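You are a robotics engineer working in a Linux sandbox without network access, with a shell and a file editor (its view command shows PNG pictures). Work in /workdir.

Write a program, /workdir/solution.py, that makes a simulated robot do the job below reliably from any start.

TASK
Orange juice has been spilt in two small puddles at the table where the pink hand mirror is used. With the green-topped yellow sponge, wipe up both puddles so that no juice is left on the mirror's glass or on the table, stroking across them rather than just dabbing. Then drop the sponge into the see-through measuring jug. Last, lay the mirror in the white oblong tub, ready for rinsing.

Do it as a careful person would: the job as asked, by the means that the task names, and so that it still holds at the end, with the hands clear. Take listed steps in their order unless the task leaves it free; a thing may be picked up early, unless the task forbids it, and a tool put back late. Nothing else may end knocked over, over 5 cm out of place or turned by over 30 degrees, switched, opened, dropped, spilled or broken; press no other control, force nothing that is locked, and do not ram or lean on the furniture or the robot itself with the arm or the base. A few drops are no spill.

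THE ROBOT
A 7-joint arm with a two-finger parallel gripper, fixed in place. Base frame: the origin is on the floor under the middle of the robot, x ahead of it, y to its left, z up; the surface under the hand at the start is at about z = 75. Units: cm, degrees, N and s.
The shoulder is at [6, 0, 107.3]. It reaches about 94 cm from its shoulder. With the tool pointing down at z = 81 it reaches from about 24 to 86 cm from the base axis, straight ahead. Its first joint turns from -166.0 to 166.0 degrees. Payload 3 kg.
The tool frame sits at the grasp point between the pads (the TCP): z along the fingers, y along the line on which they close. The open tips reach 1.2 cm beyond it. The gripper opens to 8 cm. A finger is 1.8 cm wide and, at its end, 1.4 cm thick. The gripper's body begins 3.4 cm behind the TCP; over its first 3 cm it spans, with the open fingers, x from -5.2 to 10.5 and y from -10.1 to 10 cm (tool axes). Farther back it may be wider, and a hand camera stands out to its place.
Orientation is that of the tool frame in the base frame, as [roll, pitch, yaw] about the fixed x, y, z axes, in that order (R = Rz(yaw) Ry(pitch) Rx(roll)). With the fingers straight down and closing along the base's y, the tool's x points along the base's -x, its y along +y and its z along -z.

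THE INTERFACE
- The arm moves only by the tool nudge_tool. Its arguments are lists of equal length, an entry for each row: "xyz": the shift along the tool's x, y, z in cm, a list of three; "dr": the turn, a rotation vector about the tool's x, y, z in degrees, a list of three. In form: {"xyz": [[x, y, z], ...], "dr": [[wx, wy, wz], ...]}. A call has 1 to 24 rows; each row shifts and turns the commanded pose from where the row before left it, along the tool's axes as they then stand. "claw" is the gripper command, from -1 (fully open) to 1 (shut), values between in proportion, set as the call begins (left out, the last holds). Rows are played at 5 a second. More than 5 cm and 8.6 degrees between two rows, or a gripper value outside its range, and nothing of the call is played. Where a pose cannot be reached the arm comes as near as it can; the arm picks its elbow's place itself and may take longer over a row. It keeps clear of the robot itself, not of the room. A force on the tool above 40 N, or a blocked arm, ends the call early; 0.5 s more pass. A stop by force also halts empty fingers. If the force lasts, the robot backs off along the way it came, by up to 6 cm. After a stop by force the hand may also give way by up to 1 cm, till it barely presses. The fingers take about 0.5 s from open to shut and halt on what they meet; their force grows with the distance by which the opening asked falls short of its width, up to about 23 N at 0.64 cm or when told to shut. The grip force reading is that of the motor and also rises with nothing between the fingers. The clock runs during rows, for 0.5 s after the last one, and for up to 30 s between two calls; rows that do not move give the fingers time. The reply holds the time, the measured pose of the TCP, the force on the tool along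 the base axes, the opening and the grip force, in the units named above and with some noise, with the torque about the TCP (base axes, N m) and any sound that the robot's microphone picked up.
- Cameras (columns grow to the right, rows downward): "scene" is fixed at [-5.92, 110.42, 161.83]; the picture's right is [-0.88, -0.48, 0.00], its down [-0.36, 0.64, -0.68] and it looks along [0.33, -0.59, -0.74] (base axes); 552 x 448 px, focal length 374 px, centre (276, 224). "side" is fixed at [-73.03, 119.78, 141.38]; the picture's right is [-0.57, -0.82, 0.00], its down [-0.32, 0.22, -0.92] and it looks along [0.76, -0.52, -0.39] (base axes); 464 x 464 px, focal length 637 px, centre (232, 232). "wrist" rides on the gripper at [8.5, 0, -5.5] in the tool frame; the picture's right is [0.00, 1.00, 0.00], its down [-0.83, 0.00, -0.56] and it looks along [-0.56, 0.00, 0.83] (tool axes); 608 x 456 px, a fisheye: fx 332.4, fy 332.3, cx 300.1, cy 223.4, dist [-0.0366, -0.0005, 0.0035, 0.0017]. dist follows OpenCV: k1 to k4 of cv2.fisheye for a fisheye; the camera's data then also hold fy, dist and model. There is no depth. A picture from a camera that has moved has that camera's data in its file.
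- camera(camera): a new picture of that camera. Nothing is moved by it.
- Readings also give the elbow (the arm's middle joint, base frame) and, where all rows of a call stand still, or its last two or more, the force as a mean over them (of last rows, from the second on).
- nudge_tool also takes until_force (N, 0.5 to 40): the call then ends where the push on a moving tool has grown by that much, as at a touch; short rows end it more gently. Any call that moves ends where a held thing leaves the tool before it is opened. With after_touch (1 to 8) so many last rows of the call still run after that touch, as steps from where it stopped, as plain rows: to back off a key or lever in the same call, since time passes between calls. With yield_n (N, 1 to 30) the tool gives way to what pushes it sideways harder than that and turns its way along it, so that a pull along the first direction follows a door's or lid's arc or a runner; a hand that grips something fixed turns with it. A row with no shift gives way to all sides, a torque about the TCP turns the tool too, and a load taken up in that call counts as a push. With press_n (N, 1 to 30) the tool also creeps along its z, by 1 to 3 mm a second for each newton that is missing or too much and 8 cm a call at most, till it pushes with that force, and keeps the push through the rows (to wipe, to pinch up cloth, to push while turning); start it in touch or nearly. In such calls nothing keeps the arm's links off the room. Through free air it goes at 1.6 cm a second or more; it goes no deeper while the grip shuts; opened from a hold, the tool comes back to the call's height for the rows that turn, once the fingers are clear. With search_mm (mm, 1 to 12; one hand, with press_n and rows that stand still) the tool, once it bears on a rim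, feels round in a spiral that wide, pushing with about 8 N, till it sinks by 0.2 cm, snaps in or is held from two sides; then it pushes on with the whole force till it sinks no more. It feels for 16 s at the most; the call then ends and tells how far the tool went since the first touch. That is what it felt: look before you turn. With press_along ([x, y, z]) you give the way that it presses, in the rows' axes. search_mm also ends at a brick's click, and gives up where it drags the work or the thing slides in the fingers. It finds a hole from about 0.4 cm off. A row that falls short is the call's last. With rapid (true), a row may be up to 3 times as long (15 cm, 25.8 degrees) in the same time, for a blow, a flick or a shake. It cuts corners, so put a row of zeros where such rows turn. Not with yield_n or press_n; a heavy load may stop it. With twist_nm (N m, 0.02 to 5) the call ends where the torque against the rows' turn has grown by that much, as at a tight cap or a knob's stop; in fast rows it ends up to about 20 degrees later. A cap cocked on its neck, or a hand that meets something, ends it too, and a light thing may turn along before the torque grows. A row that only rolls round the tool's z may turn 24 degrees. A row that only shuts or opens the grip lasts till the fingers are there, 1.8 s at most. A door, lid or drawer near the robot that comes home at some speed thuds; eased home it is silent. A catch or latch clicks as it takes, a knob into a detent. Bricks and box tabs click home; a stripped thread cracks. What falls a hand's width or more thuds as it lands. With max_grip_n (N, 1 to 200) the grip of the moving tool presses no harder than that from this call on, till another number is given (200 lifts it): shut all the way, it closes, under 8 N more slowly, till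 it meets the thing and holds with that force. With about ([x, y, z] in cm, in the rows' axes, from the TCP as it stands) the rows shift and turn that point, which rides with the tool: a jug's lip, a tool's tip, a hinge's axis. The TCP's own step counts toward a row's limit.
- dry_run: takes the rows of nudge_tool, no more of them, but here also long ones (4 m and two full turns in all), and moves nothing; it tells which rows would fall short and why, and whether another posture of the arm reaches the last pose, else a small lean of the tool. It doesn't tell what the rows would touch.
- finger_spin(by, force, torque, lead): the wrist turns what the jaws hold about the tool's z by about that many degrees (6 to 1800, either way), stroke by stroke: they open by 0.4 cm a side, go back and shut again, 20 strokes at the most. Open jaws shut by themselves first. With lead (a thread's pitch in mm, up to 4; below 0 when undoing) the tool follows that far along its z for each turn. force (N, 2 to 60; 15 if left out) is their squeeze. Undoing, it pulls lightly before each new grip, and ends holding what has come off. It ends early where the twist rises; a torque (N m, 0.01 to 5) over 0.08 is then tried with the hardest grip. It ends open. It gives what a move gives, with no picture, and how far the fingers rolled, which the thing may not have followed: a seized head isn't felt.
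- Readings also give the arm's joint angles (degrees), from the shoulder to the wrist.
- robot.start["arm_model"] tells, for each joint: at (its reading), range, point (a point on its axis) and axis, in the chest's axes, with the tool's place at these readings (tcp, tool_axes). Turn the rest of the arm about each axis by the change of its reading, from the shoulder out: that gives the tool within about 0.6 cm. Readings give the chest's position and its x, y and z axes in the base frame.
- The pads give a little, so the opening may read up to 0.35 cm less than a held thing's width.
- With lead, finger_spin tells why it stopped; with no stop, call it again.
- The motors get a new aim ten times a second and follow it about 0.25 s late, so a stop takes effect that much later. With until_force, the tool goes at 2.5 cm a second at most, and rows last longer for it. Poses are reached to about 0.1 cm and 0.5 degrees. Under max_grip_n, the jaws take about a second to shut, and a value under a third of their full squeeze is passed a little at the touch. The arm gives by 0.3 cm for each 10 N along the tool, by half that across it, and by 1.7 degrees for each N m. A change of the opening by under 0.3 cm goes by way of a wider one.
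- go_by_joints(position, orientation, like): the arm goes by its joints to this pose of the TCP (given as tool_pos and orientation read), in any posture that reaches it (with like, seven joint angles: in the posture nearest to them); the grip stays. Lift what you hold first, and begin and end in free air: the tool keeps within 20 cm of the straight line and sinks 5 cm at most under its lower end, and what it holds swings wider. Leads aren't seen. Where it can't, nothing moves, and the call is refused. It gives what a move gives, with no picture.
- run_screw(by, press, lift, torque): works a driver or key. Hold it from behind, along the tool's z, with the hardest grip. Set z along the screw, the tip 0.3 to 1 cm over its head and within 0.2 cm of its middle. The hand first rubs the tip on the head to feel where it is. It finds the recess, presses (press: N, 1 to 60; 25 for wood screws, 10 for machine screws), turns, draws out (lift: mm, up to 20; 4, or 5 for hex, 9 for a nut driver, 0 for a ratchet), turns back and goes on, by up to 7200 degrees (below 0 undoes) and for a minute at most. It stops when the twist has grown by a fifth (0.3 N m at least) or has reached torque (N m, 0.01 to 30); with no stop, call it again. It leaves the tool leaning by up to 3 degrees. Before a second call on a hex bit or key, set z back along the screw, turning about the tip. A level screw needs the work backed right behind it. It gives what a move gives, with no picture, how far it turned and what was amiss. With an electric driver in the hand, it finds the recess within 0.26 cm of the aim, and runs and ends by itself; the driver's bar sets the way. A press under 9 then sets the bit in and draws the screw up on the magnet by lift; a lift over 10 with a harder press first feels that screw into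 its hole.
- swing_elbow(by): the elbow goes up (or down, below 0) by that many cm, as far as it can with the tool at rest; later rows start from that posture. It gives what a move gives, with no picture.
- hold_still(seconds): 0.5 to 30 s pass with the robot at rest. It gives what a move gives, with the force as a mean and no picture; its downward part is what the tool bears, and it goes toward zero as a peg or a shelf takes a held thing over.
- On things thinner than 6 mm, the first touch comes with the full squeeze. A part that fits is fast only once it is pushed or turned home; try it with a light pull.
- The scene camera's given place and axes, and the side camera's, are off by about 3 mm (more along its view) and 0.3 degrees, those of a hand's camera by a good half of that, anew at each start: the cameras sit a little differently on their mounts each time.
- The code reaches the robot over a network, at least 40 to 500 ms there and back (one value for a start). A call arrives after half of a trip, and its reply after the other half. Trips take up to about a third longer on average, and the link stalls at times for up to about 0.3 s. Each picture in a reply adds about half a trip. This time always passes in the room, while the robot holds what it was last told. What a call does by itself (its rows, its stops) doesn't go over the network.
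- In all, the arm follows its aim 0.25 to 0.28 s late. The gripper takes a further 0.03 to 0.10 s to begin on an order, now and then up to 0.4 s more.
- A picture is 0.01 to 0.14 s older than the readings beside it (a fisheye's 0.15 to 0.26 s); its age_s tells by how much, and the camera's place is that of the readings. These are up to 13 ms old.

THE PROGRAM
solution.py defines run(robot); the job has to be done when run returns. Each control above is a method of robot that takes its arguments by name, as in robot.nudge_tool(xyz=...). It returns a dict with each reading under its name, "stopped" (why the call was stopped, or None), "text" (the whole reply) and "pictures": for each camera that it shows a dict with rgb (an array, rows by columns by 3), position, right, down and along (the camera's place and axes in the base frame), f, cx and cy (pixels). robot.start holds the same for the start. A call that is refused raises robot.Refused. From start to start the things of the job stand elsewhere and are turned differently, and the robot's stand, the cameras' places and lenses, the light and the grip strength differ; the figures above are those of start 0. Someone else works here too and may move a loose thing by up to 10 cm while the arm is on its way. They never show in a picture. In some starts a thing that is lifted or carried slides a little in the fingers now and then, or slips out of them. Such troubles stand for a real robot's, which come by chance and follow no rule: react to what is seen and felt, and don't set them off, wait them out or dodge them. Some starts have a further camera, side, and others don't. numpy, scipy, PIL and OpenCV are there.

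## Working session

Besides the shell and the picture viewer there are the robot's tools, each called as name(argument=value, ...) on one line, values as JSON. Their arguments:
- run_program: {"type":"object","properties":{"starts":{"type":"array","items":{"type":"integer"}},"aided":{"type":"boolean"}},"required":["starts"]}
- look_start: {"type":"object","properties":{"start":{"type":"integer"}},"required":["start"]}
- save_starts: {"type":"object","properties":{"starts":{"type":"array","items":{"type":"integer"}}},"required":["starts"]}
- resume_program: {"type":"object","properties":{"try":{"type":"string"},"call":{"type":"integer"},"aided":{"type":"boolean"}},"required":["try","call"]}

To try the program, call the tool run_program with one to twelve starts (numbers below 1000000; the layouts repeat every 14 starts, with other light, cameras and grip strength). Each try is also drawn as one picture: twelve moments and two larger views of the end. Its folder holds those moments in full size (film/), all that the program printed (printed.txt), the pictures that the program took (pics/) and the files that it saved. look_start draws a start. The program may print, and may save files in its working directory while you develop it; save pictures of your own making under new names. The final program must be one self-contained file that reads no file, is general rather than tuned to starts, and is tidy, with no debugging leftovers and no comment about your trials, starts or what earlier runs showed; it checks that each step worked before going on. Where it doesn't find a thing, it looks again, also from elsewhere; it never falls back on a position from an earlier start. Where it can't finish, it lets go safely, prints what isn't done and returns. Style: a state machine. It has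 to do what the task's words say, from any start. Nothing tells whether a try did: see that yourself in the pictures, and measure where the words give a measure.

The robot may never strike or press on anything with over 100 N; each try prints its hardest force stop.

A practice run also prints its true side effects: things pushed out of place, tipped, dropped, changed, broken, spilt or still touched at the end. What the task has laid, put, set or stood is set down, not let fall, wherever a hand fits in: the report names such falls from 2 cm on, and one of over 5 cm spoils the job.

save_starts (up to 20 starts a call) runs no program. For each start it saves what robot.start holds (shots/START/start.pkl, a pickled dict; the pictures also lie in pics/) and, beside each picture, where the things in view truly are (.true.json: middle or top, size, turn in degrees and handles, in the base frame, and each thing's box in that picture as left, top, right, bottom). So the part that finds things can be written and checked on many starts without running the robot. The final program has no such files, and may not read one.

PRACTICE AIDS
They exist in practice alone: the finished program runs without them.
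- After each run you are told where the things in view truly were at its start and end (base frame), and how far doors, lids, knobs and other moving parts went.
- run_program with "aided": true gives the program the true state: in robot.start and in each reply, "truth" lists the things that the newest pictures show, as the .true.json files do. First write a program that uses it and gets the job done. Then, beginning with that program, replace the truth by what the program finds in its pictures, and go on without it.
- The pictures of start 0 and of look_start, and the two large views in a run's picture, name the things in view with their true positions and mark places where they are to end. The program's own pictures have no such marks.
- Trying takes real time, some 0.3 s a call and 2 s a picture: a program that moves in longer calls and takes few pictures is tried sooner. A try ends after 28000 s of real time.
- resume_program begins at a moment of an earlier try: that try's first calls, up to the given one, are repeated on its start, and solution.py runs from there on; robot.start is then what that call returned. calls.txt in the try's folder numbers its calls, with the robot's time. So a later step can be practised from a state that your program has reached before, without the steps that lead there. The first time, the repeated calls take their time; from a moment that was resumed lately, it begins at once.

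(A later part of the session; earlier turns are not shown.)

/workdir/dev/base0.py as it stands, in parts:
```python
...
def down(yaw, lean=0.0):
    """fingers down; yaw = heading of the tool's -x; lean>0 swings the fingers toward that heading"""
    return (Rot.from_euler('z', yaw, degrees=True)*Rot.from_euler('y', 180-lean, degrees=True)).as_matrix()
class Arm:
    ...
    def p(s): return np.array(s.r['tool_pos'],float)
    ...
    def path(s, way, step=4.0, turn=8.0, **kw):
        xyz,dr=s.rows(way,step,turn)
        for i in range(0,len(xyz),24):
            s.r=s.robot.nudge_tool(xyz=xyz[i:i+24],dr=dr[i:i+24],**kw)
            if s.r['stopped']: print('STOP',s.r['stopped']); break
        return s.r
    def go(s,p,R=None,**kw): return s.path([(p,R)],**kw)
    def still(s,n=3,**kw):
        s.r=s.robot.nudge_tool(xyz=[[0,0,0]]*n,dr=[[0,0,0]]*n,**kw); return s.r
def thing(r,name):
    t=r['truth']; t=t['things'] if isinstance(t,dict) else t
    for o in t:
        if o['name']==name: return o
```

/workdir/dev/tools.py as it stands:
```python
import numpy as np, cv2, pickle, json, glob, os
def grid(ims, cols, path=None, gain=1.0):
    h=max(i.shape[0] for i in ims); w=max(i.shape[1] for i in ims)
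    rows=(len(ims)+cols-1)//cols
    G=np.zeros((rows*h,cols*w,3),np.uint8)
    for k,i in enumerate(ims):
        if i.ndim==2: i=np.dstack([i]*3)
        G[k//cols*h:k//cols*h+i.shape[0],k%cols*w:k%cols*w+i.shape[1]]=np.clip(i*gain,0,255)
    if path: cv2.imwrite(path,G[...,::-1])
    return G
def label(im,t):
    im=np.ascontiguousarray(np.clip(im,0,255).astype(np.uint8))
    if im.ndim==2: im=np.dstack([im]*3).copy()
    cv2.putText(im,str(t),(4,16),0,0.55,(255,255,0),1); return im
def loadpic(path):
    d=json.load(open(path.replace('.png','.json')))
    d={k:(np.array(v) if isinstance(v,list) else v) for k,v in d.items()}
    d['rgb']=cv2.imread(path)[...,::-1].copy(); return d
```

View /workdir/tmp/a.png

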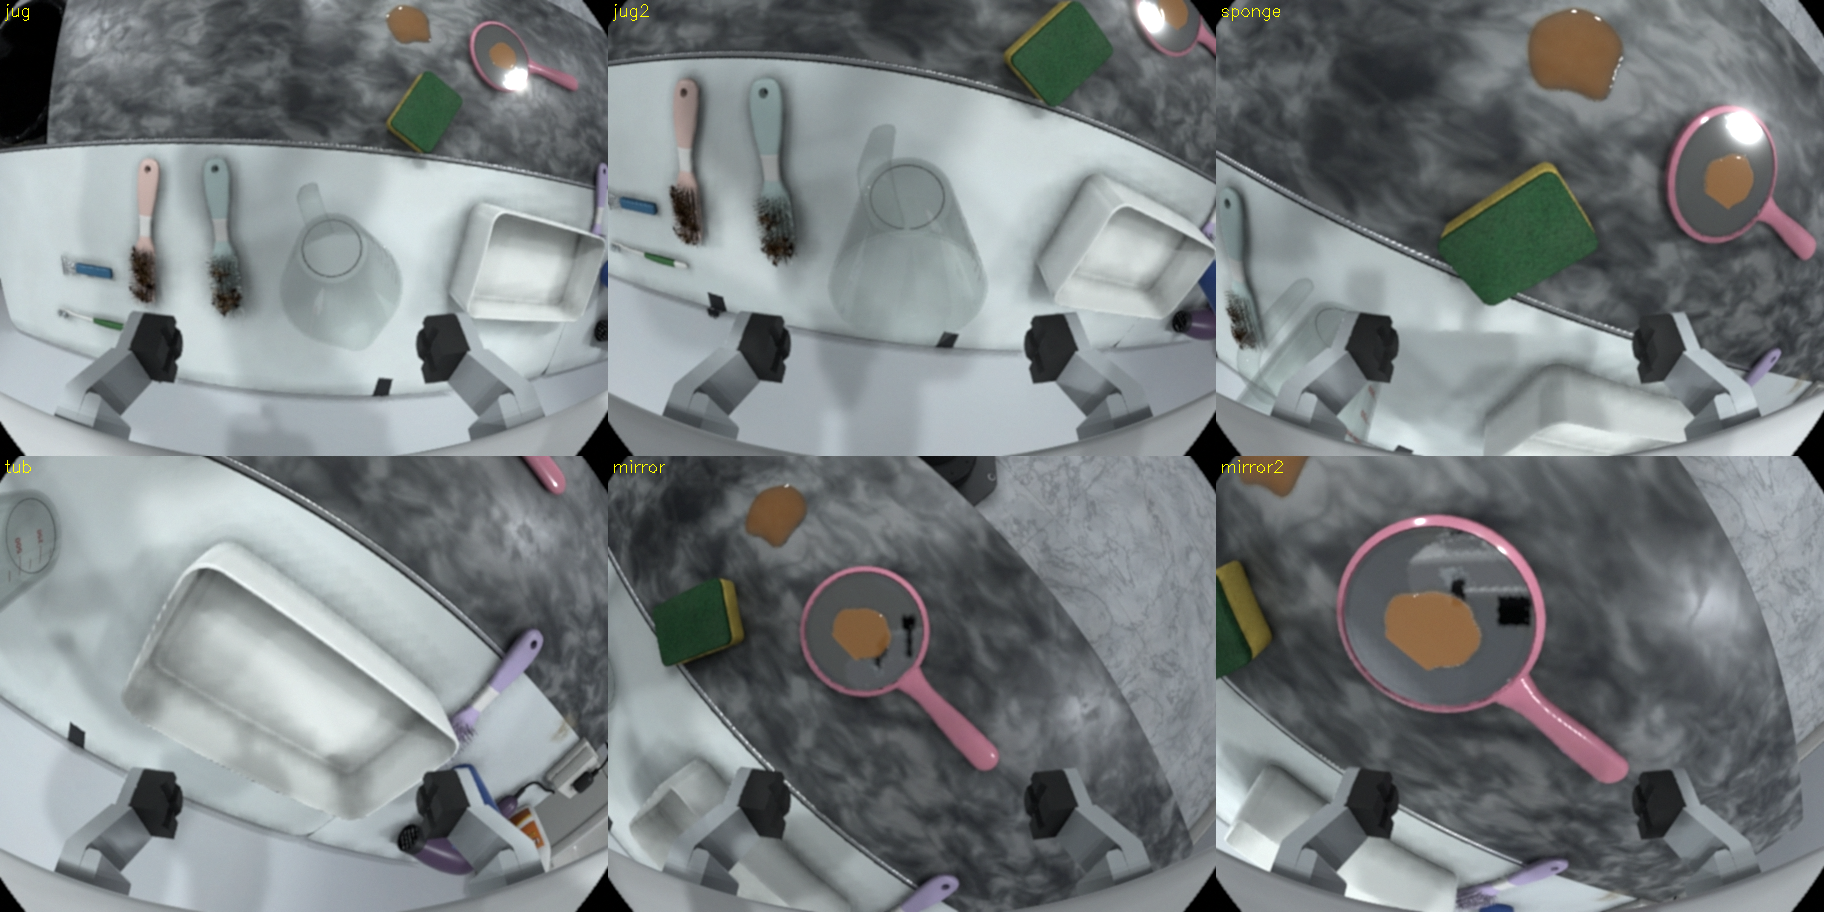

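```bash
cd /workdir; cat >> dev/tools.py <<'E'
def project(pic, P):
    d=np.asarray(P,float)-pic['position']
    x,y,z=d@pic['right'],d@pic['down'],d@pic['along']
    if pic.get('model')=='fisheye':
        r=np.hypot(x,y)+1e-9; th=np.arctan2(r,z); k=pic['dist']; t2=th*th
        s=th*(1+t2*(k[0]+t2*(k[1]+t2*(k[2]+t2*k[3]))))/r
        return np.stack([pic['cx']+pic['f']*s*x,pic['cy']+pic['fy']*s*y],-1)
    z=np.maximum(z,1e-3)
    return np.stack([pic['cx']+pic['f']*x/z,pic['cy']+pic['f']*y/z],-1)
def ortho(pic,c,yaw,half,res,z,interp=cv2.INTER_CUBIC):
    a=np.radians(yaw); u=np.array([np.cos(a),np.sin(a)]); v=np.array([np.sin(a),-np.cos(a)])
    U,V=np.meshgrid(np.arange(-half[0],half[0]+1e-6,res),np.arange(-half[1],half[1]+1e-6,res))
    P=np.dstack([c[0]+U*u[0]+V*v[0],c[1]+U*u[1]+V*v[1],np.full_like(U,z)])
    uv=project(pic,P).astype(np.float32)
    return cv2.remap(pic['rgb'],uv[...,0],uv[...,1],interp)
def ticks(im,half,res):
    im=np.ascontiguousarray(np.clip(im,0,255).astype(np.uint8))
    for a in range(-int(half[0]),int(half[0])+1):
        for b in range(-int(half[1]),int(half[1])+1):
            x=int(round((a+half[0])/res)); y=int(round((b+half[1])/res))
            cv2.circle(im,(x,y),2 if (a%5==0 and b%5==0) else 0,(255,0,0) if (a%5==0 or b%5==0) else (0,0,255),-1)
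    return im
E
python3 -c "
import sys; sys.path.insert(0,'dev')
from tools import *
P=dict(pickle.load(open('runs/002_start0/x1.pkl','rb')))
h=(16,10);r=0.04
ims=[label(ticks(ortho(P[n],c,y,h,r,z)*1.4,h,r),f'{n} {z}') for n,c,y,z in [('mirror',(5,61.5),-45,76.0),('mirror2',(5,61.5),-45,76.0),('tub',(25.3,85.4),129,82.4),('tub',(25.3,85.4),129,75.0),('jug',(47.3,61.1),-111,75.5),('jug',(47.3,61.1),-111,89.5)]]
grid(ims,2,'tmp/a.png')
"
```

```text
(no output)
```

View /workdir/tmp/a.png

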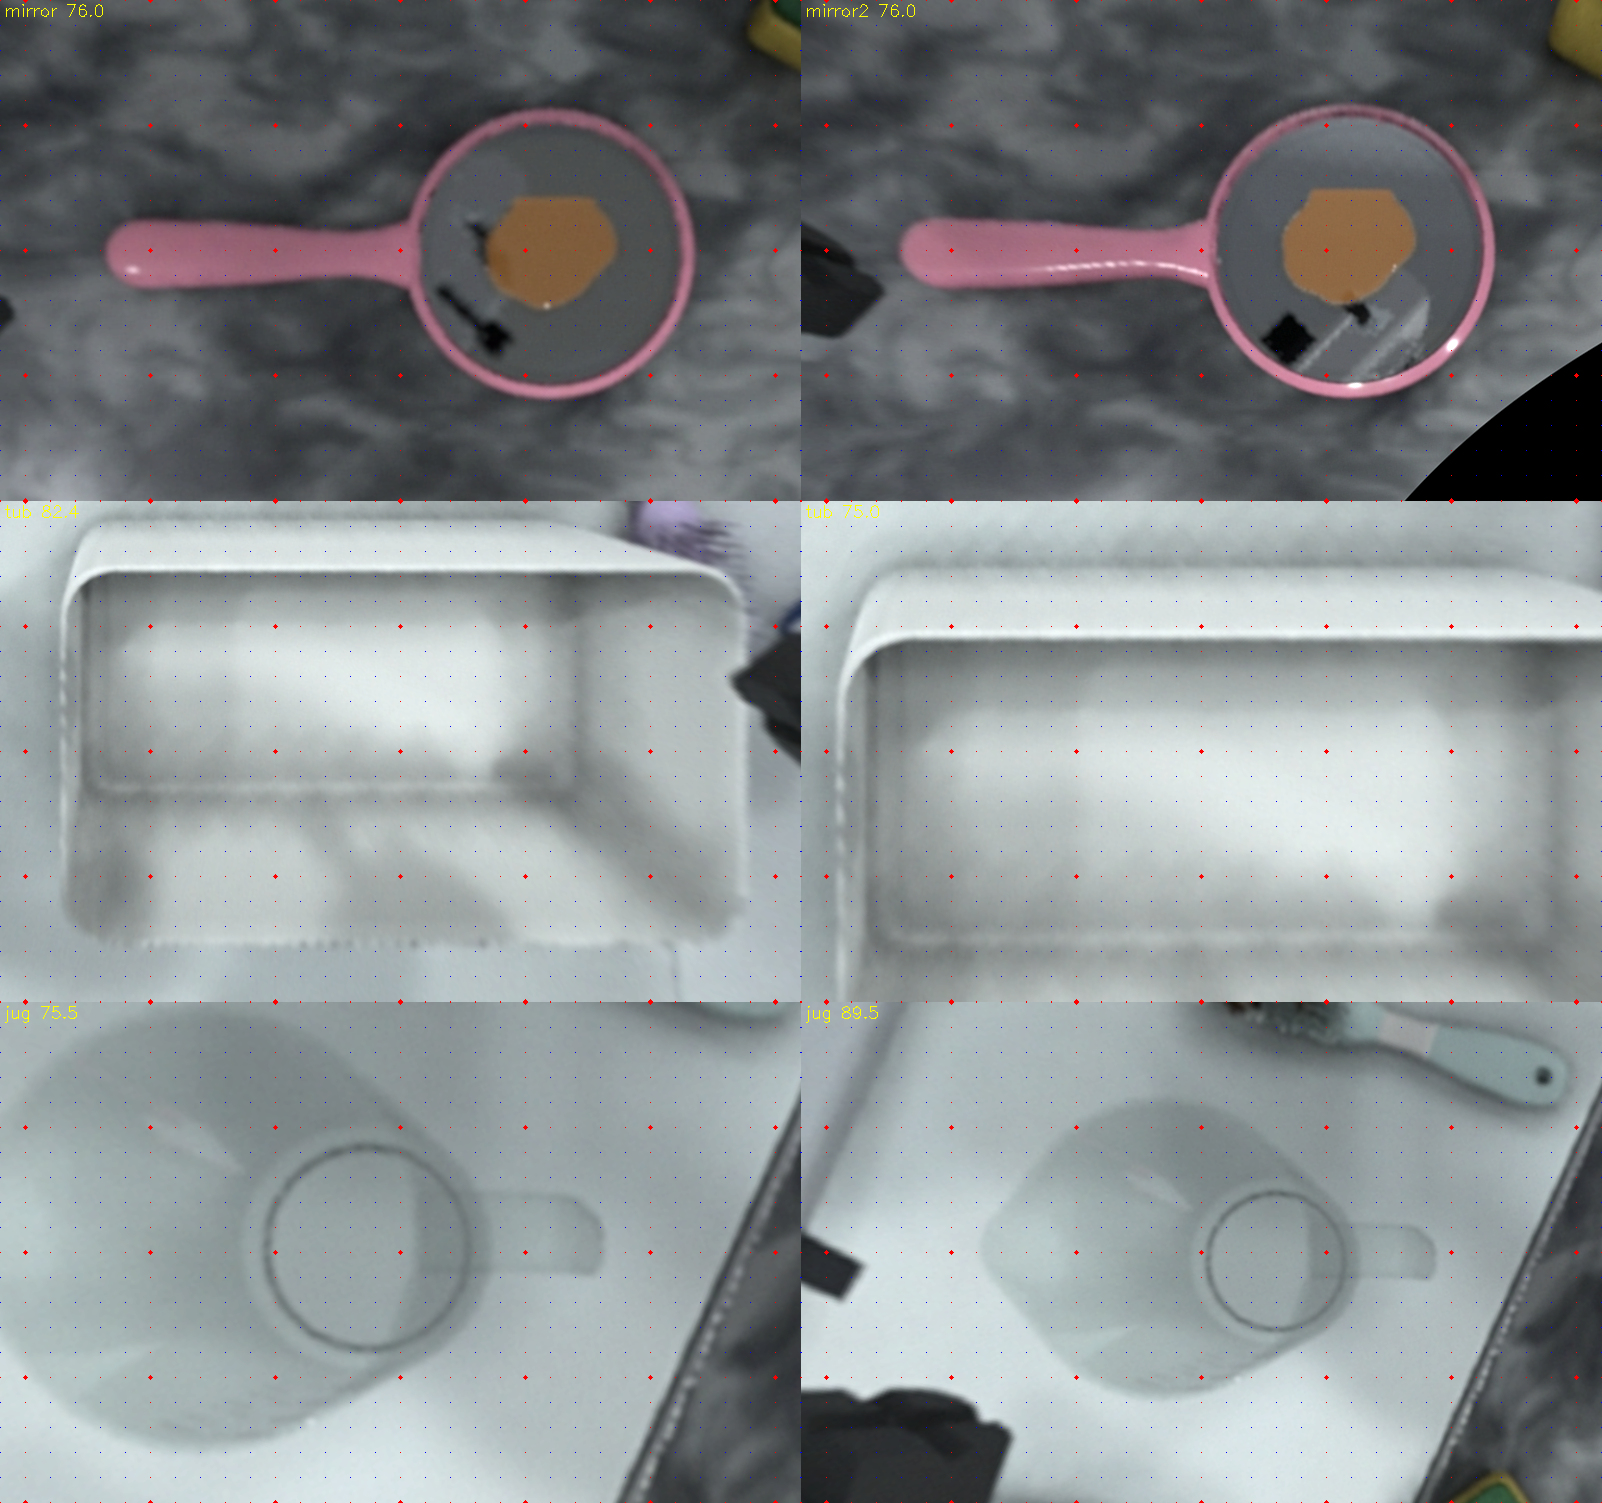

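```bash
cd /workdir; python3 - <<'E'
import sys; sys.path.insert(0,'dev')
from tools import *
P=dict(pickle.load(open('runs/002_start0/x1.pkl','rb')))
h=(20,20);r=0.1
for n in ('sponge','mirror'):
  for z in (75,76):
    o=ortho(P[n],(15,52),0,h,r,z); hsv=cv2.cvtColor(o,cv2.COLOR_RGB2HSV)
    m=((hsv[...,0]>8)&(hsv[...,0]<19)&(hsv[...,1]>100)).astype(np.uint8)
    k,l,st,ce=cv2.connectedComponentsWithStats(m)
    for i in range(1,k):
        if st[i,4]>300: print(n,z,st[i,2:]*[r,r,r*r],15-20+ce[i,0]*r,52+20-ce[i,1]*r,np.median(hsv[l==i],0))
E
cat > dev/x2.py <<'E'
def run(robot):
    a=Arm(robot); T=robot.start
    pics=[]
    def shot(n,c='wrist'):
        r=robot.camera(camera=c); pics.append((n,r['pictures'][c])); return r
    def rep(n):
        r=a.r; print(n,r['t'],r['tool_pos'],r['orientation'],'F',r['ft_force'],'T',r['torque'],'w',r['gripper_width'],r['gripper_force'],r['stopped'])
    s=thing(T,'sponge'); c=np.array(s['centre']); k=np.array(s['corners'])[:,:2]
    e=[k[1]-k[0],k[2]-k[1]]; e=max(e,key=np.linalg.norm); yaw=np.degrees(np.arctan2(e[1],e[0]))
    az=np.degrees(np.arctan2(c[1],c[0]-6)); yaw=az+(yaw-az+90)%180-90
    R=down(yaw); print(yaw)
    a.go([c[0],c[1],95],R); a.go([c[0],c[1],83],R); a.still(2); shot('above'); rep('above')
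    a.go([c[0],c[1],77.2],R,step=2); rep('down'); shot('down')
    a.still(4,claw=1,max_grip_n=12); rep('grip'); print(a.r['text']); shot('grip')
    a.go([c[0],c[1],86],R,step=3); rep('lift'); r=shot('lift'); print(r['truth']); shot('lift','side')
    pud=np.array([22.2,44.2]); R=down(45+90); 
    R=down(45)
    u=np.array([np.cos(np.radians(135)),np.sin(np.radians(135))])
    s0=pud-u*7
    a.go([*s0,86],R); a.go([*s0,79],R); rep('pre'); 
    for z in (78,77.5,77.2,77.0,76.8):
        a.go([*s0,z],R); rep('z'); a.still(4); rep('   still')
    shot('touch'); shot('touch','side')
    for i in range(1,7):
        a.go([*(s0+u*2*i),76.8],R,step=1); rep('stroke')
        if i%2==0: shot('stroke%d'%i)
    a.go([*(s0+u*12),90],R); rep('up'); a.go([*(pud+[4,4]),92],R); a.still(2); r=shot('after'); print(r['truth']); shot('after','side')
    pickle.dump(pics,open('x.pkl','wb'))
E
```

```text
sponge 75 [ 5.1   4.4  16.92] 8.285106382978723 58.34261229314421 [ 14. 122. 102.]
sponge 75 [ 6.2   6.1  26.71] 18.456795207787348 45.42392362411081 [ 15. 126.  89.]
sponge 76 [ 4.9   4.3  15.39] 8.912475633528267 57.81416504223522 [ 14. 122. 102.]
sponge 76 [ 6.   5.8 24.4] 18.65614754098361 45.46930327868852 [ 15. 126.  89.]
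mirror 75 [ 5.2   4.4  17.65] 9.39558073654391 57.35671388101983 [ 15. 135.  90.]
mirror 75 [ 6.3   6.3  27.36] 18.5905701754386 45.17419590643274 [ 14. 134.  78.]
mirror 76 [ 5.    4.3  16.47] 9.247055251973286 57.335276259866426 [ 15. 135.  90.]
mirror 76 [ 6.    6.1  25.58] 18.138076622361222 45.55809225957779 [ 15. 134.  78.]
```

```bash
cd /workdir; sed -i 's/pud=np.array(\[22.2,44.2\])/pud=np.array([18.5,45.3])/; s/u=np.array(\[np.cos(np.radians(135)),np.sin(np.radians(135))\])/u=np.array([np.cos(np.radians(135)),np.sin(np.radians(135))]); pud0=pud/; s/for i in range(1,7)/for i in range(1,6)/; s/s0+u\*12/s0+u*10/' dev/x2.py; cat dev/base0.py dev/x2.py > solution.py
```

```text
(no output)
```

run_program(starts=[0], aided=true)

```text
start 0: the program ran to its end; ended at 39 s after 37 calls; force stops 0; side effects: sponge is still touched; picture: runs/003_start0/film.png
truly, at the start (base frame, cm): sponge middle [26.4, 56.1, 76.6]; measuring jug middle [47.3, 61.1, 82.2], turned -111.0 degrees; hand mirror middle [5.0, 61.5, 75.6], turned -45.0 degrees; soaking tub top [25.3, 85.4, 75.3], turned 129.0 degrees
truly, at the end (base frame, cm): sponge middle [22.5, 49.2, 91.1]; measuring jug middle [47.3, 61.1, 82.2], turned -111.0 degrees; hand mirror middle [5.0, 61.5, 75.6], turned -45.0 degrees; soaking tub top [25.3, 85.4, 75.3], turned 129.0 degrees; centre table drawer middle [14.9, 56.6, 61.8], slid to 0.0 (shut 0.0, open 34.4); soaking tub middle [25.3, 85.4, 78.7], turned 129.0 degrees; mint hairbrush middle [58.3, 51.5, 76.4], turned 51.0 degrees; flat hair tangle middle [60.9, 54.5, 78.2]; round hair tangle middle [63.2, 57.8, 78.2]; top right table drawer middle [46.0, 25.6, 61.9], slid to 0.0 (shut 0.0, open 34.4)
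truly, parts that move: centre table drawer slides from 0 (shut) to 344 (open) mm: 0 at the start, 0 to 0 on the way, 0 at the end; top right table drawer slides from 0 (shut) to 344 (open) mm: 0 at the start, 0 to 0 on the way, 0 at the end; middle right table drawer slides from 0 (shut) to 344 (open) mm: 0 at the start, 0 to 0 on the way, 0 at the end
04, 0.0, 0.0] w 3.19 11.2 None
z 26.7 [23.41, 40.39, 76.94] [180.0, -0.3, -134.9] F [0.4, -1.2, 6.8] T [-0.03, -0.02, 0.04] w 3.21 11.4 None
   still 28.1 [23.4, 40.39, 76.93] [180.0, -0.3, -134.9] F [0.9, -1.2, 6.8] T [0.01, -0.04, -0.02] w 3.21 11.8 None
stroke 29.5 [22.19, 41.67, 76.88] [-179.6, 0.0, -135.2] F [3.8, -3.4, 8.6] T [-0.1, -0.07, 0.01] w 3.21 11.0 None
stroke 30.8 [20.57, 43.18, 76.83] [-179.9, 0.3, -135.1] F [3.7, -2.8, 7.9] T [-0.06, -0.15, 0.02] w 3.21 11.0 None
stroke 32.0 [19.12, 44.62, 76.82] [179.9, -0.3, -134.8] F [4.0, -3.1, 8.8] T [-0.15, -0.15, 0.0] w 3.21 11.5 None
stroke 33.2 [17.92, 45.98, 76.76] [-180.0, 0.1, -135.2] F [3.6, -5.4, 10.9] T [-0.14, -0.09, 0.01] w 3.22 12.5 None
stroke 34.6 [16.32, 47.34, 76.82] [-180.0, 0.1, -135.3] F [3.7, -3.1, 8.0] T [-0.11, -0.1, -0.01] w 3.21 11.7 None
up 36.1 [16.37, 47.59, 89.47] [179.6, -0.3, -134.6] F [0.7, -0.4, -0.5] T [0.03, 0.01, 0.01] w 3.18 10.2 None
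[{'name': 'sponge', 'centre': [22.5, 49.2, 91.1], 'corners': [[27.6, 49.9, 89.8], [23.2, 54.4, 89.9], [17.4, 48.7, 89.9], [21.7, 44.1, 89.8]], 'top_z': 92.8}, {'name': 'measuring jug', 'centre': [47.3, 61.1, 82.2], 'size': [17.3, 12.0, 14.5], 'yaw': -111.0, 'tilt': 0, 'foot_top_z': [75.0, 89.5], 'handles': [[44.5, 53.6, 83.0]]}, {'name': 'hand mirror', 'centre': [5.0, 61.5, 75.6], 'size': [23.5, 11.5, 1.2], 'yaw': -45.0, 'tilt': 0, 'foot_top_z': [75.0, 76.2], 'handles': [[0.0, 66.5, 75.6]]}, {'name': 'soaking tub', 'top': [25.3, 85.4, 75.3], 'size': [25.0, 13.0], 'yaw': 129.0}, {'name': 'centre table drawer', 'centre': [14.9, 56.6, 61.8], 'handles': [[0.9, 42.6, 65.9]], 'moves': 'slides', 'axis': [-0.71, -0.71, 0.0], 'now': 0.0, 'shut_open': [0.0, 34.4]}, {'name': 'soaking tub', 'centre': [25.3, 85.4, 78.7], 'size': [27.0, 15.0, 7.5], 'yaw': 129.0, 'tilt': 0, 'foot_top_z': [75.0, 82.5]}, {'name': 'mint hairbrush', 'centre': [58.3, 51.5, 76.4], 'size': [22.4, 4.8, 2.9], 'yaw': 51.0, 'tilt': 0, 'foot_top_z': [75.0, 77.9]}, {'name': 'flat hair tangle', 'centre': [60.9, 54.5, 78.2], 'corners': [[62.0, 53.7, 78.0], [60.3, 55.5, 78.2], [59.8, 55.2, 78.1], [61.7, 53.4, 77.9]], 'top_z': 78.6}, {'name': 'round hair tangle', 'centre': [63.2, 57.8, 78.2], 'corners': [[64.3, 59.1, 78.2], [62.0, 58.9, 77.9], [61.4, 56.9, 78.2], [64.4, 56.1, 77.8]], 'top_z': 78.8}, {'name': 'top right table drawer', 'centre': [46.0, 25.6, 61.9], 'handles': [[32.0, 11.6, 65.9]], 'moves': 'slides', 'axis': [-0.71, -0.71, 0.0], 'now': 0.0, 'shut_open': [0.0, 34.4]}]
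```

```bash
cd /workdir; cut -c1-220 runs/003_start0/printed.txt | head -40; python3 -c "
import sys; sys.path.insert(0,'dev')
from tools import *
P=pickle.load(open('runs/003_start0/x.pkl','rb'))
grid([label(p['rgb']*1.4,n) for n,p in P],4,'tmp/a.png')
im=cv2.imread('tmp/a.png'); cv2.imwrite('tmp/a.png',cv2.resize(im,None,fx=.75,fy=.75,interpolation=cv2.INTER_AREA))
"
```

```text
14.972875766786927
above 5.5 [26.38, 56.26, 83.03] [179.6, 0.1, -165.0] F [0.3, 0.1, -0.2] T [0.01, 0.0, -0.02] w 7.99 0.0 None
down 6.9 [26.46, 56.1, 77.3] [-179.9, 0.2, -164.9] F [0.7, -0.7, 0.3] T [-0.02, 0.01, 0.0] w 7.99 0.1 None
grip 10.8 [26.46, 56.09, 77.32] [-179.8, 0.2, -164.9] F [-0.3, -0.4, 1.5] T [0.02, -0.02, 0.02] w 3.75 7.9 None
t: 10.8
tool_pos: [26.46, 56.09, 77.32]
orientation: [-179.8, 0.2, -164.9]
ft_force: [-0.3, -0.4, 1.5]
mean force: [0.02, 0.07, 0.36]
torque: [0.02, -0.02, 0.02]
gripper_width: 3.75
gripper_force: 7.9
joint angles: [49.1, 38.8, 20.1, 114.2, -25.2, 31.1, 71.8]
elbow: [20.74, 21.31, 127.16]
joints allow a turn about the tool's z of: [100.0, -300.0]
chest position: [0.0, -0.01, 107.29]
chest axes: [[1.0, 0.0, 0.0], [0.0, 1.0, 0.0], [0.0, 0.0, 1.0]]
lift 12.2 [26.34, 55.99, 86.04] [-179.9, -0.2, -165.3] F [-1.0, -0.2, -0.3] T [-0.02, -0.04, 0.03] w 3.29 9.7 None
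[{'name': 'sponge', 'centre': [26.5, 56.0, 85.2], 'corners': [[29.7, 60.0, 83.9], [21.7, 58.0, 84.0], [23.2, 51.9, 84.0], [31.3, 53.9, 83.9]], 'top_z': 86.9}, {'name': 'measuring jug', 'centre': [47.3, 61.1, 82.2], 'size
pre 16.6 [23.5, 40.45, 78.96] [179.9, 0.1, -135.1] F [-0.6, -1.1, -0.7] T [0.02, 0.02, -0.02] w 3.16 10.4 None
z 17.5 [23.3, 40.23, 78.01] [-179.9, 0.0, -134.8] F [-0.2, -0.9, -0.3] T [0.01, -0.01, -0.04] w 3.16 10.5 None
   still 18.9 [23.32, 40.23, 78.02] [-179.9, 0.0, -134.8] F [0.0, -0.2, 0.5] T [0.01, -0.01, -0.02] w 3.16 10.4 None
z 19.7 [23.52, 40.36, 77.49] [-179.9, -0.1, -134.8] F [-0.8, -0.1, -1.2] T [0.03, 0.04, 0.02] w 3.16 10.0 None
   still 21.2 [23.54, 40.36, 77.5] [-179.9, 0.0, -134.8] F [0.3, 0.3, -0.3] T [-0.01, -0.02, -0.02] w 3.16 10.0 None
z 22.0 [23.45, 40.29, 77.3] [-179.9, 0.0, -135.3] F [1.3, -0.3, 1.6] T [-0.03, -0.01, -0.01] w 3.18 10.5 None
   still 23.4 [23.44, 40.29, 77.28] [-179.9, 0.0, -135.3] F [0.8, -1.0, 1.4] T [-0.01, 0.01, 0.01] w 3.18 11.1 None
z 24.3 [23.43, 40.41, 77.11] [179.7, 0.2, -134.8] F [0.7, -0.4, 3.3] T [-0.03, -0.03, 0.03] w 3.19 10.6 None
   still 25.8 [23.43, 40.41, 77.1] [179.7, 0.2, -134.8] F [1.1, -1.2, 3.6] T [-0.04, 0.0, 0.0] w 3.19 11.2 None
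z 26.7 [23.41, 40.39, 76.94] [180.0, -0.3, -134.9] F [0.4, -1.2, 6.8] T [-0.03, -0.02, 0.04] w 3.21 11.4 None
   still 28.1 [23.4, 40.39, 76.93] [180.0, -0.3, -134.9] F [0.9, -1.2, 6.8] T [0.01, -0.04, -0.02] w 3.21 11.8 None
stroke 29.5 [22.19, 41.67, 76.88] [-179.6, 0.0, -135.2] F [3.8, -3.4, 8.6] T [-0.1, -0.07, 0.01] w 3.21 11.0 None
stroke 30.8 [20.57, 43.18, 76.83] [-179.9, 0.3, -135.1] F [3.7, -2.8, 7.9] T [-0.06, -0.15, 0.02] w 3.21 11.0 None
stroke 32.0 [19.12, 44.62, 76.82] [179.9, -0.3, -134.8] F [4.0, -3.1, 8.8] T [-0.15, -0.15, 0.0] w 3.21 11.5 None
stroke 33.2 [17.92, 45.98, 76.76] [-180.0, 0.1, -135.2] F [3.6, -5.4, 10.9] T [-0.14, -0.09, 0.01] w 3.22 12.5 None
stroke 34.6 [16.32, 47.34, 76.82] [-180.0, 0.1, -135.3] F [3.7, -3.1, 8.0] T [-0.11, -0.1, -0.01] w 3.21 11.7 None
up 36.1 [16.37, 47.59, 89.47] [179.6, -0.3, -134.6] F [0.7, -0.4, -0.5] T [0.03, 0.01, 0.01] w 3.18 10.2 None
[{'name': 'sponge', 'centre': [22.5, 49.2, 91.1], 'corners': [[27.6, 49.9, 89.8], [23.2, 54.4, 89.9], [17.4, 48.7, 89.9], [21.7, 44.1, 89.8]], 'top_z': 92.8}, {'name': 'measuring jug', 'centre': [47.3, 61.1, 82.2], 'size
```

View /workdir/tmp/a.png

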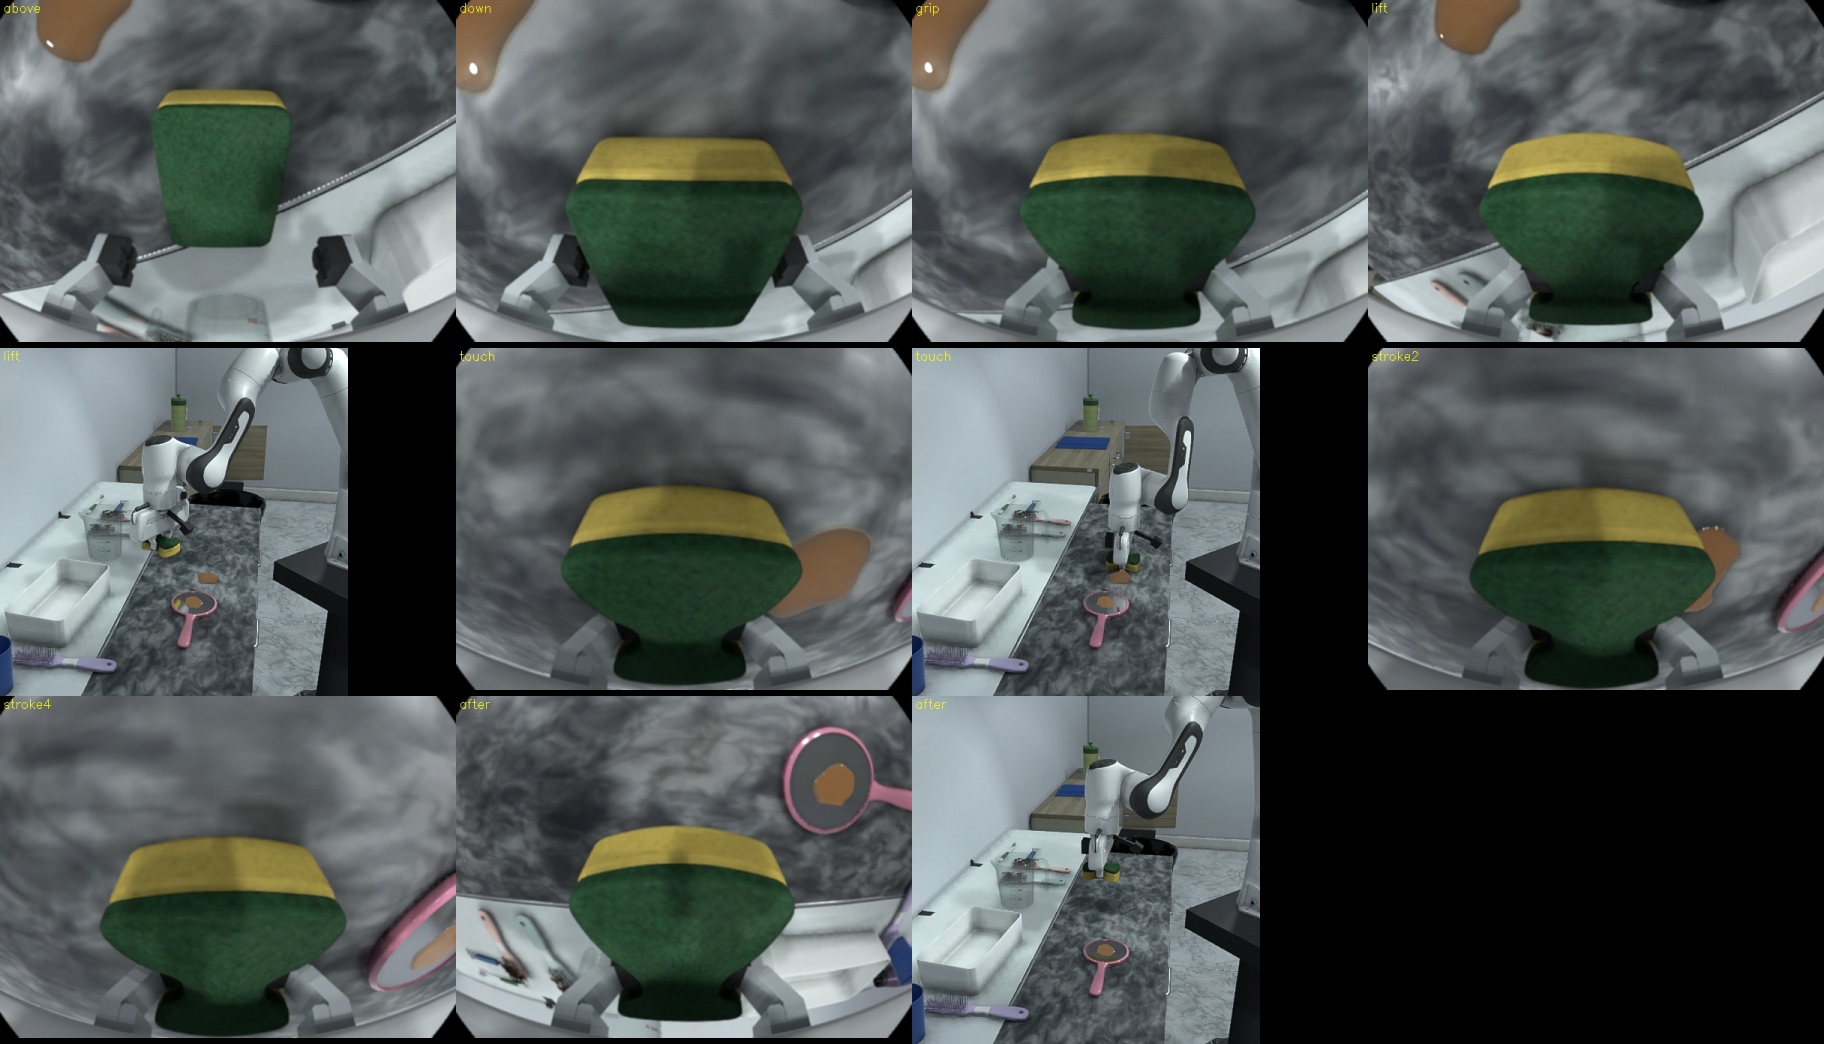

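```bash
cd /workdir; python3 - <<'E'
import sys; sys.path.insert(0,'dev')
from tools import *
P=pickle.load(open('runs/003_start0/x.pkl','rb'))
p=P[-2][1]; h=(10,10); r=0.04
o=ortho(p,(18.5,45.3),135,h,r,75).astype(float)
ch=(o[...,0]-o[...,2])/(o.mean(2)+1); ch=cv2.GaussianBlur(ch,(0,0),3); ch-=np.median(ch)
print(ch[150:350,150:350].max())
grid([o*1.5,128+ch*800],2,'tmp/a.png')
E
cat > dev/x3.py <<'E'
def run(robot):
    a=Arm(robot); T=robot.start
    pics=[]
    def shot(n,c='wrist'):
        r=robot.camera(camera=c); pics.append((n,r['pictures'][c])); return r
    def rep(n):
        r=a.r; print(n,r['t'],r['tool_pos'],r['orientation'],'F',r['ft_force'],'T',r['torque'],'w',r['gripper_width'],r['gripper_force'],r['stopped'])
    def tr(r): print('   ',[(o['name'],o['centre'],o.get('yaw'),o.get('tilt')) for o in r['truth'] if o['name'] in('hand mirror','sponge')])
    R=down(45)
    u=np.array([np.cos(np.radians(135)),np.sin(np.radians(135))]); v=np.array([u[1],-u[0]])
    pud=np.array([18.5,45.3]); s0=pud-u*7
    for k in range(2):
        a.path([([*s0,86],R),([*s0,79],R)]); a.go([*s0,76.9],R,step=1); rep('down')
        a.go([*(s0+u*10),76.9],R,step=1); rep('stroke')
        a.path([([*(s0+u*10),86],R),([*(pud+v*5),90],R)]); a.still(2); shot('after%d'%k)
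    m=np.array([9.25,57.3])
    a.go([*(m+v*5),90],R); a.still(2); tr(shot('m0'))
    s0=m-u*1.5
    a.go([*s0,80],R)
    for z in (78.8,78.4,78.2,78.0,77.8):
        a.go([*s0,z],R); a.still(3); rep('   still')
    tr(shot('touch','side'))
    for i in range(1,4):
        a.go([*(s0+u*i),77.8],R,step=0.5); rep('stroke')
    tr(shot('end','side'))
    a.path([([*(s0+u*3),86],R),([*(m+v*5),90],R)]); a.still(2); tr(shot('m1'))
    a.go([*(s0+u*3),80],R); a.go([*(s0+u*3),77.8],R,step=1); rep('down')
    a.go([*s0,77.8],R,step=0.5); rep('stroke')
    a.path([([*(s0),86],R),([*(m+v*5),90],R)]); a.still(2); tr(shot('m2'))
    pickle.dump(pics,open('x.pkl','wb'))
E
cat dev/base0.py dev/x3.py > solution.py; tail -5 runs/003_start0/calls.txt
```

```text
0.054610705645889004
33 36.1 s nudge_tool
34 37.1 s nudge_tool
35 38.2 s nudge_tool
36 38.3 s camera
37 38.5 s camera
```

View /workdir/tmp/a.png

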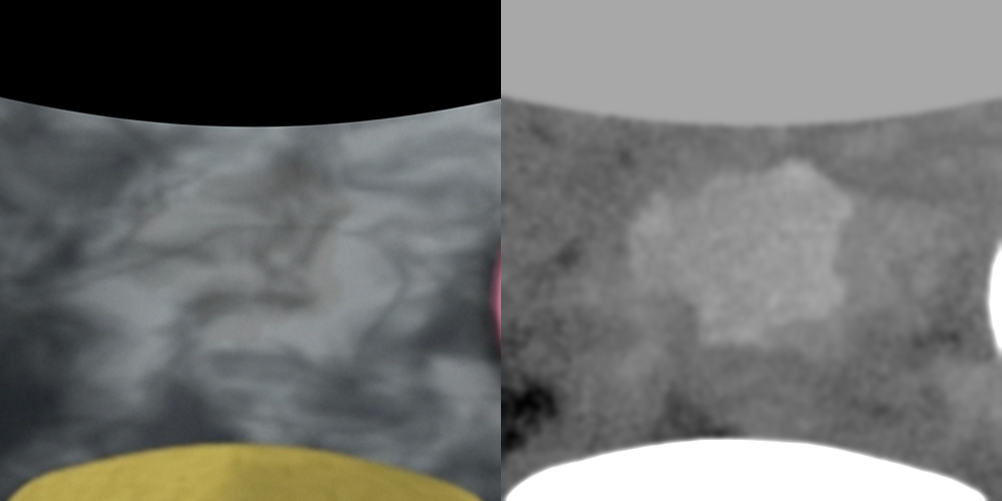

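resume_program(try="003_start0", call=35, aided=true)

```text
start 0: the program ran to its end; ended at 82 s after 40 calls; force stops 0; side effects: sponge is still touched; picture: runs/004_start0/film.png
truly, at the start (base frame, cm): sponge middle [26.4, 56.1, 76.6]; measuring jug middle [47.3, 61.1, 82.2], turned -111.0 degrees; hand mirror middle [5.0, 61.5, 75.6], turned -45.0 degrees; soaking tub top [25.3, 85.4, 75.3], turned 129.0 degrees
truly, at the end (base frame, cm): sponge middle [13.1, 60.7, 88.7]; measuring jug middle [47.3, 61.1, 82.2], turned -111.0 degrees; hand mirror middle [5.1, 61.2, 75.6], turned -46.0 degrees; soaking tub top [25.3, 85.4, 75.3], turned 129.0 degrees; centre table drawer middle [14.9, 56.6, 61.8], slid to 0.0 (shut 0.0, open 34.4); soaking tub middle [25.3, 85.4, 78.7], turned 129.0 degrees; lilac hairbrush middle [6.8, 93.0, 76.4], turned 48.0 degrees
truly, parts that move: centre table drawer slides from 0 (shut) to 344 (open) mm: 0 at the start, 0 to 0 on the way, 0 at the end; top right table drawer slides from 0 (shut) to 344 (open) mm: 0 at the start, 0 to 0 on the way, 0 at the end; middle right table drawer slides from 0 (shut) to 344 (open) mm: 0 at the start, 0 to 0 on the way, 0 at the end
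down 39.5 [23.42, 40.48, 77.15] [179.7, 0.3, -134.9] F [0.4, -1.6, 3.6] T [-0.04, -0.02, 0.0] w 3.22 11.3 None
stroke 42.1 [16.64, 47.4, 76.91] [180.0, 0.0, -135.1] F [2.7, -1.7, 4.9] T [-0.06, -0.06, 0.01] w 3.21 11.5 None
down 47.9 [23.51, 40.45, 77.03] [-179.7, 0.2, -135.1] F [-0.3, -0.8, 5.5] T [-0.05, -0.01, -0.02] w 3.17 11.0 None
stroke 50.5 [16.49, 47.42, 76.96] [180.0, -0.1, -135.1] F [1.9, -2.7, 4.1] T [-0.05, -0.05, -0.03] w 3.17 11.1 None
    [('sponge', [12.6, 60.8, 89.3], None, None), ('hand mirror', [5.0, 61.5, 75.6], -45.0, 0)]
   still 59.4 [10.35, 56.36, 78.8] [179.7, -0.1, -134.7] F [0.1, -0.8, -0.4] T [0.0, 0.04, -0.01] w 3.15 10.3 None
   still 61.5 [10.32, 56.23, 78.53] [-179.8, -0.2, -135.2] F [0.6, -0.3, 1.4] T [0.02, 0.0, 0.04] w 3.15 10.2 None
   still 63.5 [10.32, 56.29, 78.3] [-179.8, -0.2, -135.2] F [0.2, -0.2, 3.5] T [-0.04, 0.03, 0.01] w 3.19 11.0 None
   still 65.6 [10.35, 56.28, 78.12] [179.8, 0.5, -134.8] F [0.1, -0.3, 5.8] T [-0.05, -0.04, 0.0] w 3.22 11.5 None
   still 67.7 [10.33, 56.31, 78.02] [-180.0, 0.0, -134.8] F [0.2, -0.8, 9.4] T [-0.03, -0.05, 0.02] w 3.24 11.6 None
    [('sponge', [10.4, 56.4, 77.8], None, None), ('hand mirror', [5.0, 61.5, 75.6], -45.0, 0)]
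stroke 69.0 [9.8, 56.94, 77.87] [-179.7, 0.0, -134.9] F [2.6, -2.6, 15.9] T [-0.15, -0.09, 0.02] w 3.27 12.7 None
stroke 70.2 [8.83, 57.75, 77.87] [179.7, 0.0, -135.5] F [2.4, -1.7, 14.2] T [-0.09, -0.1, 0.0] w 3.27 12.6 None
stroke 71.2 [8.26, 58.26, 77.84] [179.7, 0.2, -135.1] F [1.5, -2.5, 14.6] T [-0.09, -0.08, 0.0] w 3.27 12.4 None
    [('sponge', [8.3, 58.3, 77.8], None, None), ('hand mirror', [3.9, 62.5, 75.6], -45.0, 0)]
    [('sponge', [12.7, 60.7, 88.4], None, None), ('hand mirror', [3.9, 62.5, 75.6], -45.0, 0)]
down 76.9 [8.21, 58.49, 78.17] [-179.8, 0.0, -135.1] F [0.1, -0.3, 5.4] T [-0.03, 0.03, -0.02] w 3.2 10.9 None
stroke 79.0 [10.14, 56.54, 77.89] [179.7, 0.3, -135.0] F [-3.1, 1.2, 9.0] T [0.01, 0.06, 0.01] w 3.2 12.0 None
    [('sponge', [13.1, 60.7, 88.7], None, None), ('hand mirror', [5.1, 61.2, 75.6], -46.0, 0)]
```

```bash
cd /workdir; cat >> dev/tools.py <<'E'
def chroma(o,s=3):
    o=o.astype(float); ch=(o[...,0]-o[...,2])/(o.mean(2)+1); ch=cv2.GaussianBlur(ch,(0,0),s); return ch-np.median(ch)
E
python3 - <<'E'
import sys; sys.path.insert(0,'dev')
from tools import *
P=dict(pickle.load(open('runs/004_start0/x.pkl','rb')))
h=(8,8); r=0.04; A=[];B=[]
for n,c,z in [('after0',(18.5,45.3),75),('after1',(18.5,45.3),75),('m1',(8.2,58.3),76),('m2',(9.25,57.3),76)]:
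    o=ortho(P[n],c,135,h,r,z); A.append(label(o*1.5,n)); B.append(128+chroma(o)*1000)
grid(A+B,4,'tmp/a.png')
E
```

```text
(no output)
```

View /workdir/tmp/a.png

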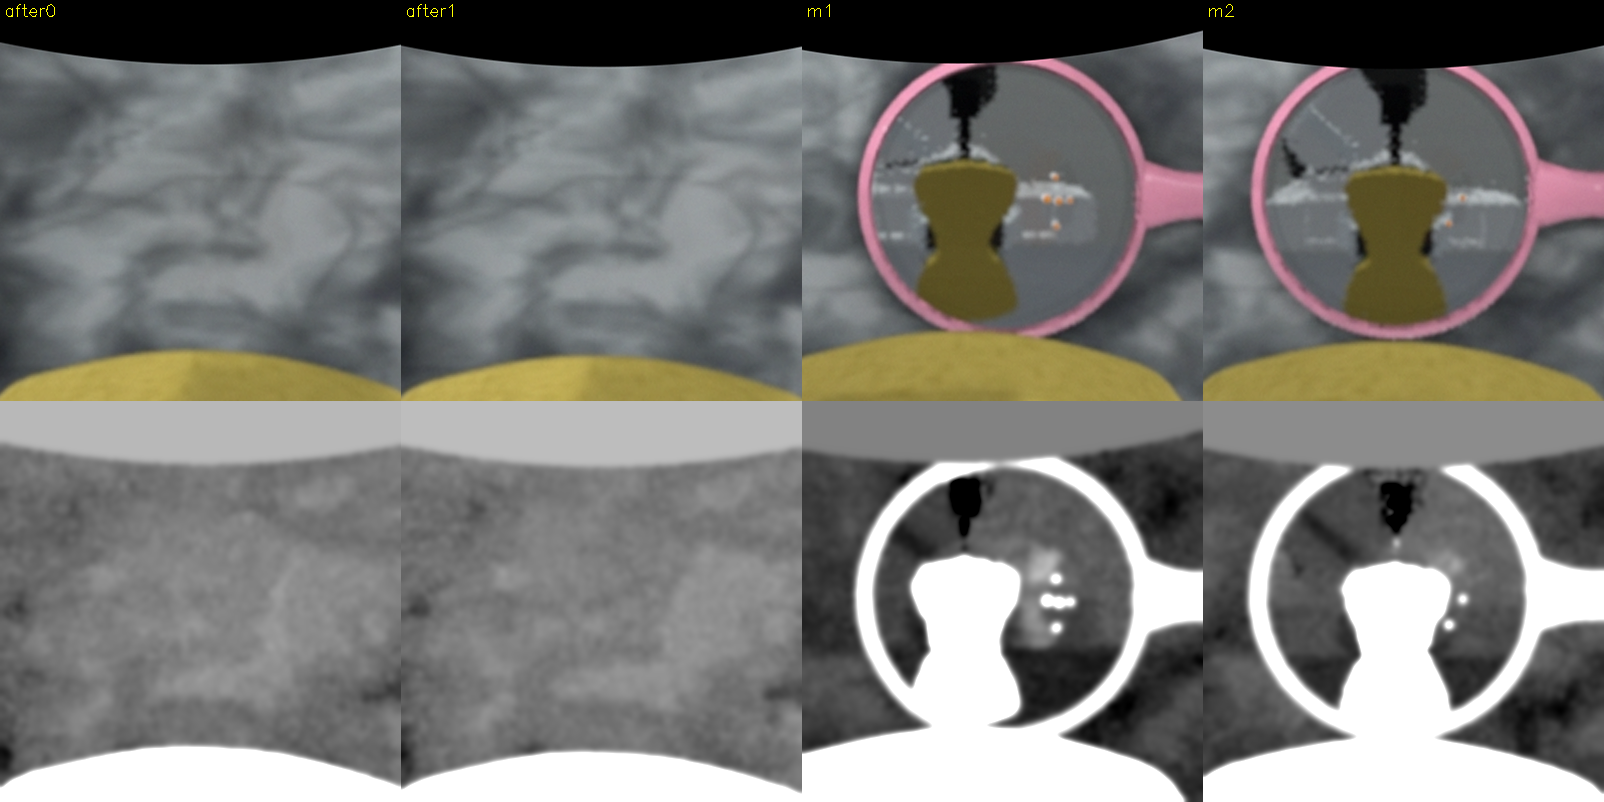

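```bash
cd /workdir; cat > dev/x4.py <<'E'
def run(robot):
    a=Arm(robot); T=robot.start
    pics=[]
    def shot(n,c='wrist'):
        r=robot.camera(camera=c); pics.append((n,r['pictures'][c])); return r
    def rep(n):
        r=a.r; print(n,r['t'],r['tool_pos'],'F',r.get('mean force',r['ft_force']),'w',r['gripper_width'],r['gripper_force'],r['stopped'],[(o['name'][0],o['centre'],o.get('yaw')) for o in r['truth'] if o['name'] in('hand mirror','sponge')])
    def head():
        m=thing(a.r,'hand mirror'); y=np.radians(m['yaw']); return np.array(m['centre'][:2])+6*np.array([np.cos(y),np.sin(y)])
    a.still(5,claw=1-4.3/4); rep('grip')
    p=a.p; R=down(45)
    a.go([p[0],p[1],86],step=3); rep('lift')
    u=np.array([np.cos(np.radians(135)),np.sin(np.radians(135))]); v=np.array([u[1],-u[0]])
    m=np.array([9.25,57.3])
    a.go([*(m+v*7),92],R); a.still(2); shot('m0')
    a.go([*m,80],R)
    for z in (78.8,78.6,78.4,78.2):
        a.go([*m,z],R); a.still(4); rep('   still')
    a.go([*m,80],R)
    for z in (78.35,78.1,77.8):
      for nm,d in (('u',u),('v',v)):
        m=head()
        a.path([([*(m-d*3),81],R),([*(m-d*3),79.5],R)]); a.go([*(m-d*3),z],R,step=0.5); a.still(3); rep(f'== {z} {nm}')
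        for k in (-1,1,3):
            a.go([*(m+d*k),z],R,step=0.7); rep('   ')
        a.go([*(m-d*3),z],R,step=2); rep('   back fast')
        a.go([*(m-d*3),81],R)
      a.go([*(head()+v*9),92],R); a.still(2); shot(f'm{z}')
    pickle.dump(pics,open('x.pkl','wb'))
E
cat dev/base0.py dev/x4.py > solution.py; head -8 runs/003_start0/calls.txt
```

```text
1 3.2 s nudge_tool
2 4.4 s nudge_tool
3 5.5 s nudge_tool
4 5.6 s camera
5 6.9 s nudge_tool
6 7.0 s camera
7 10.8 s nudge_tool
8 10.9 s camera
```

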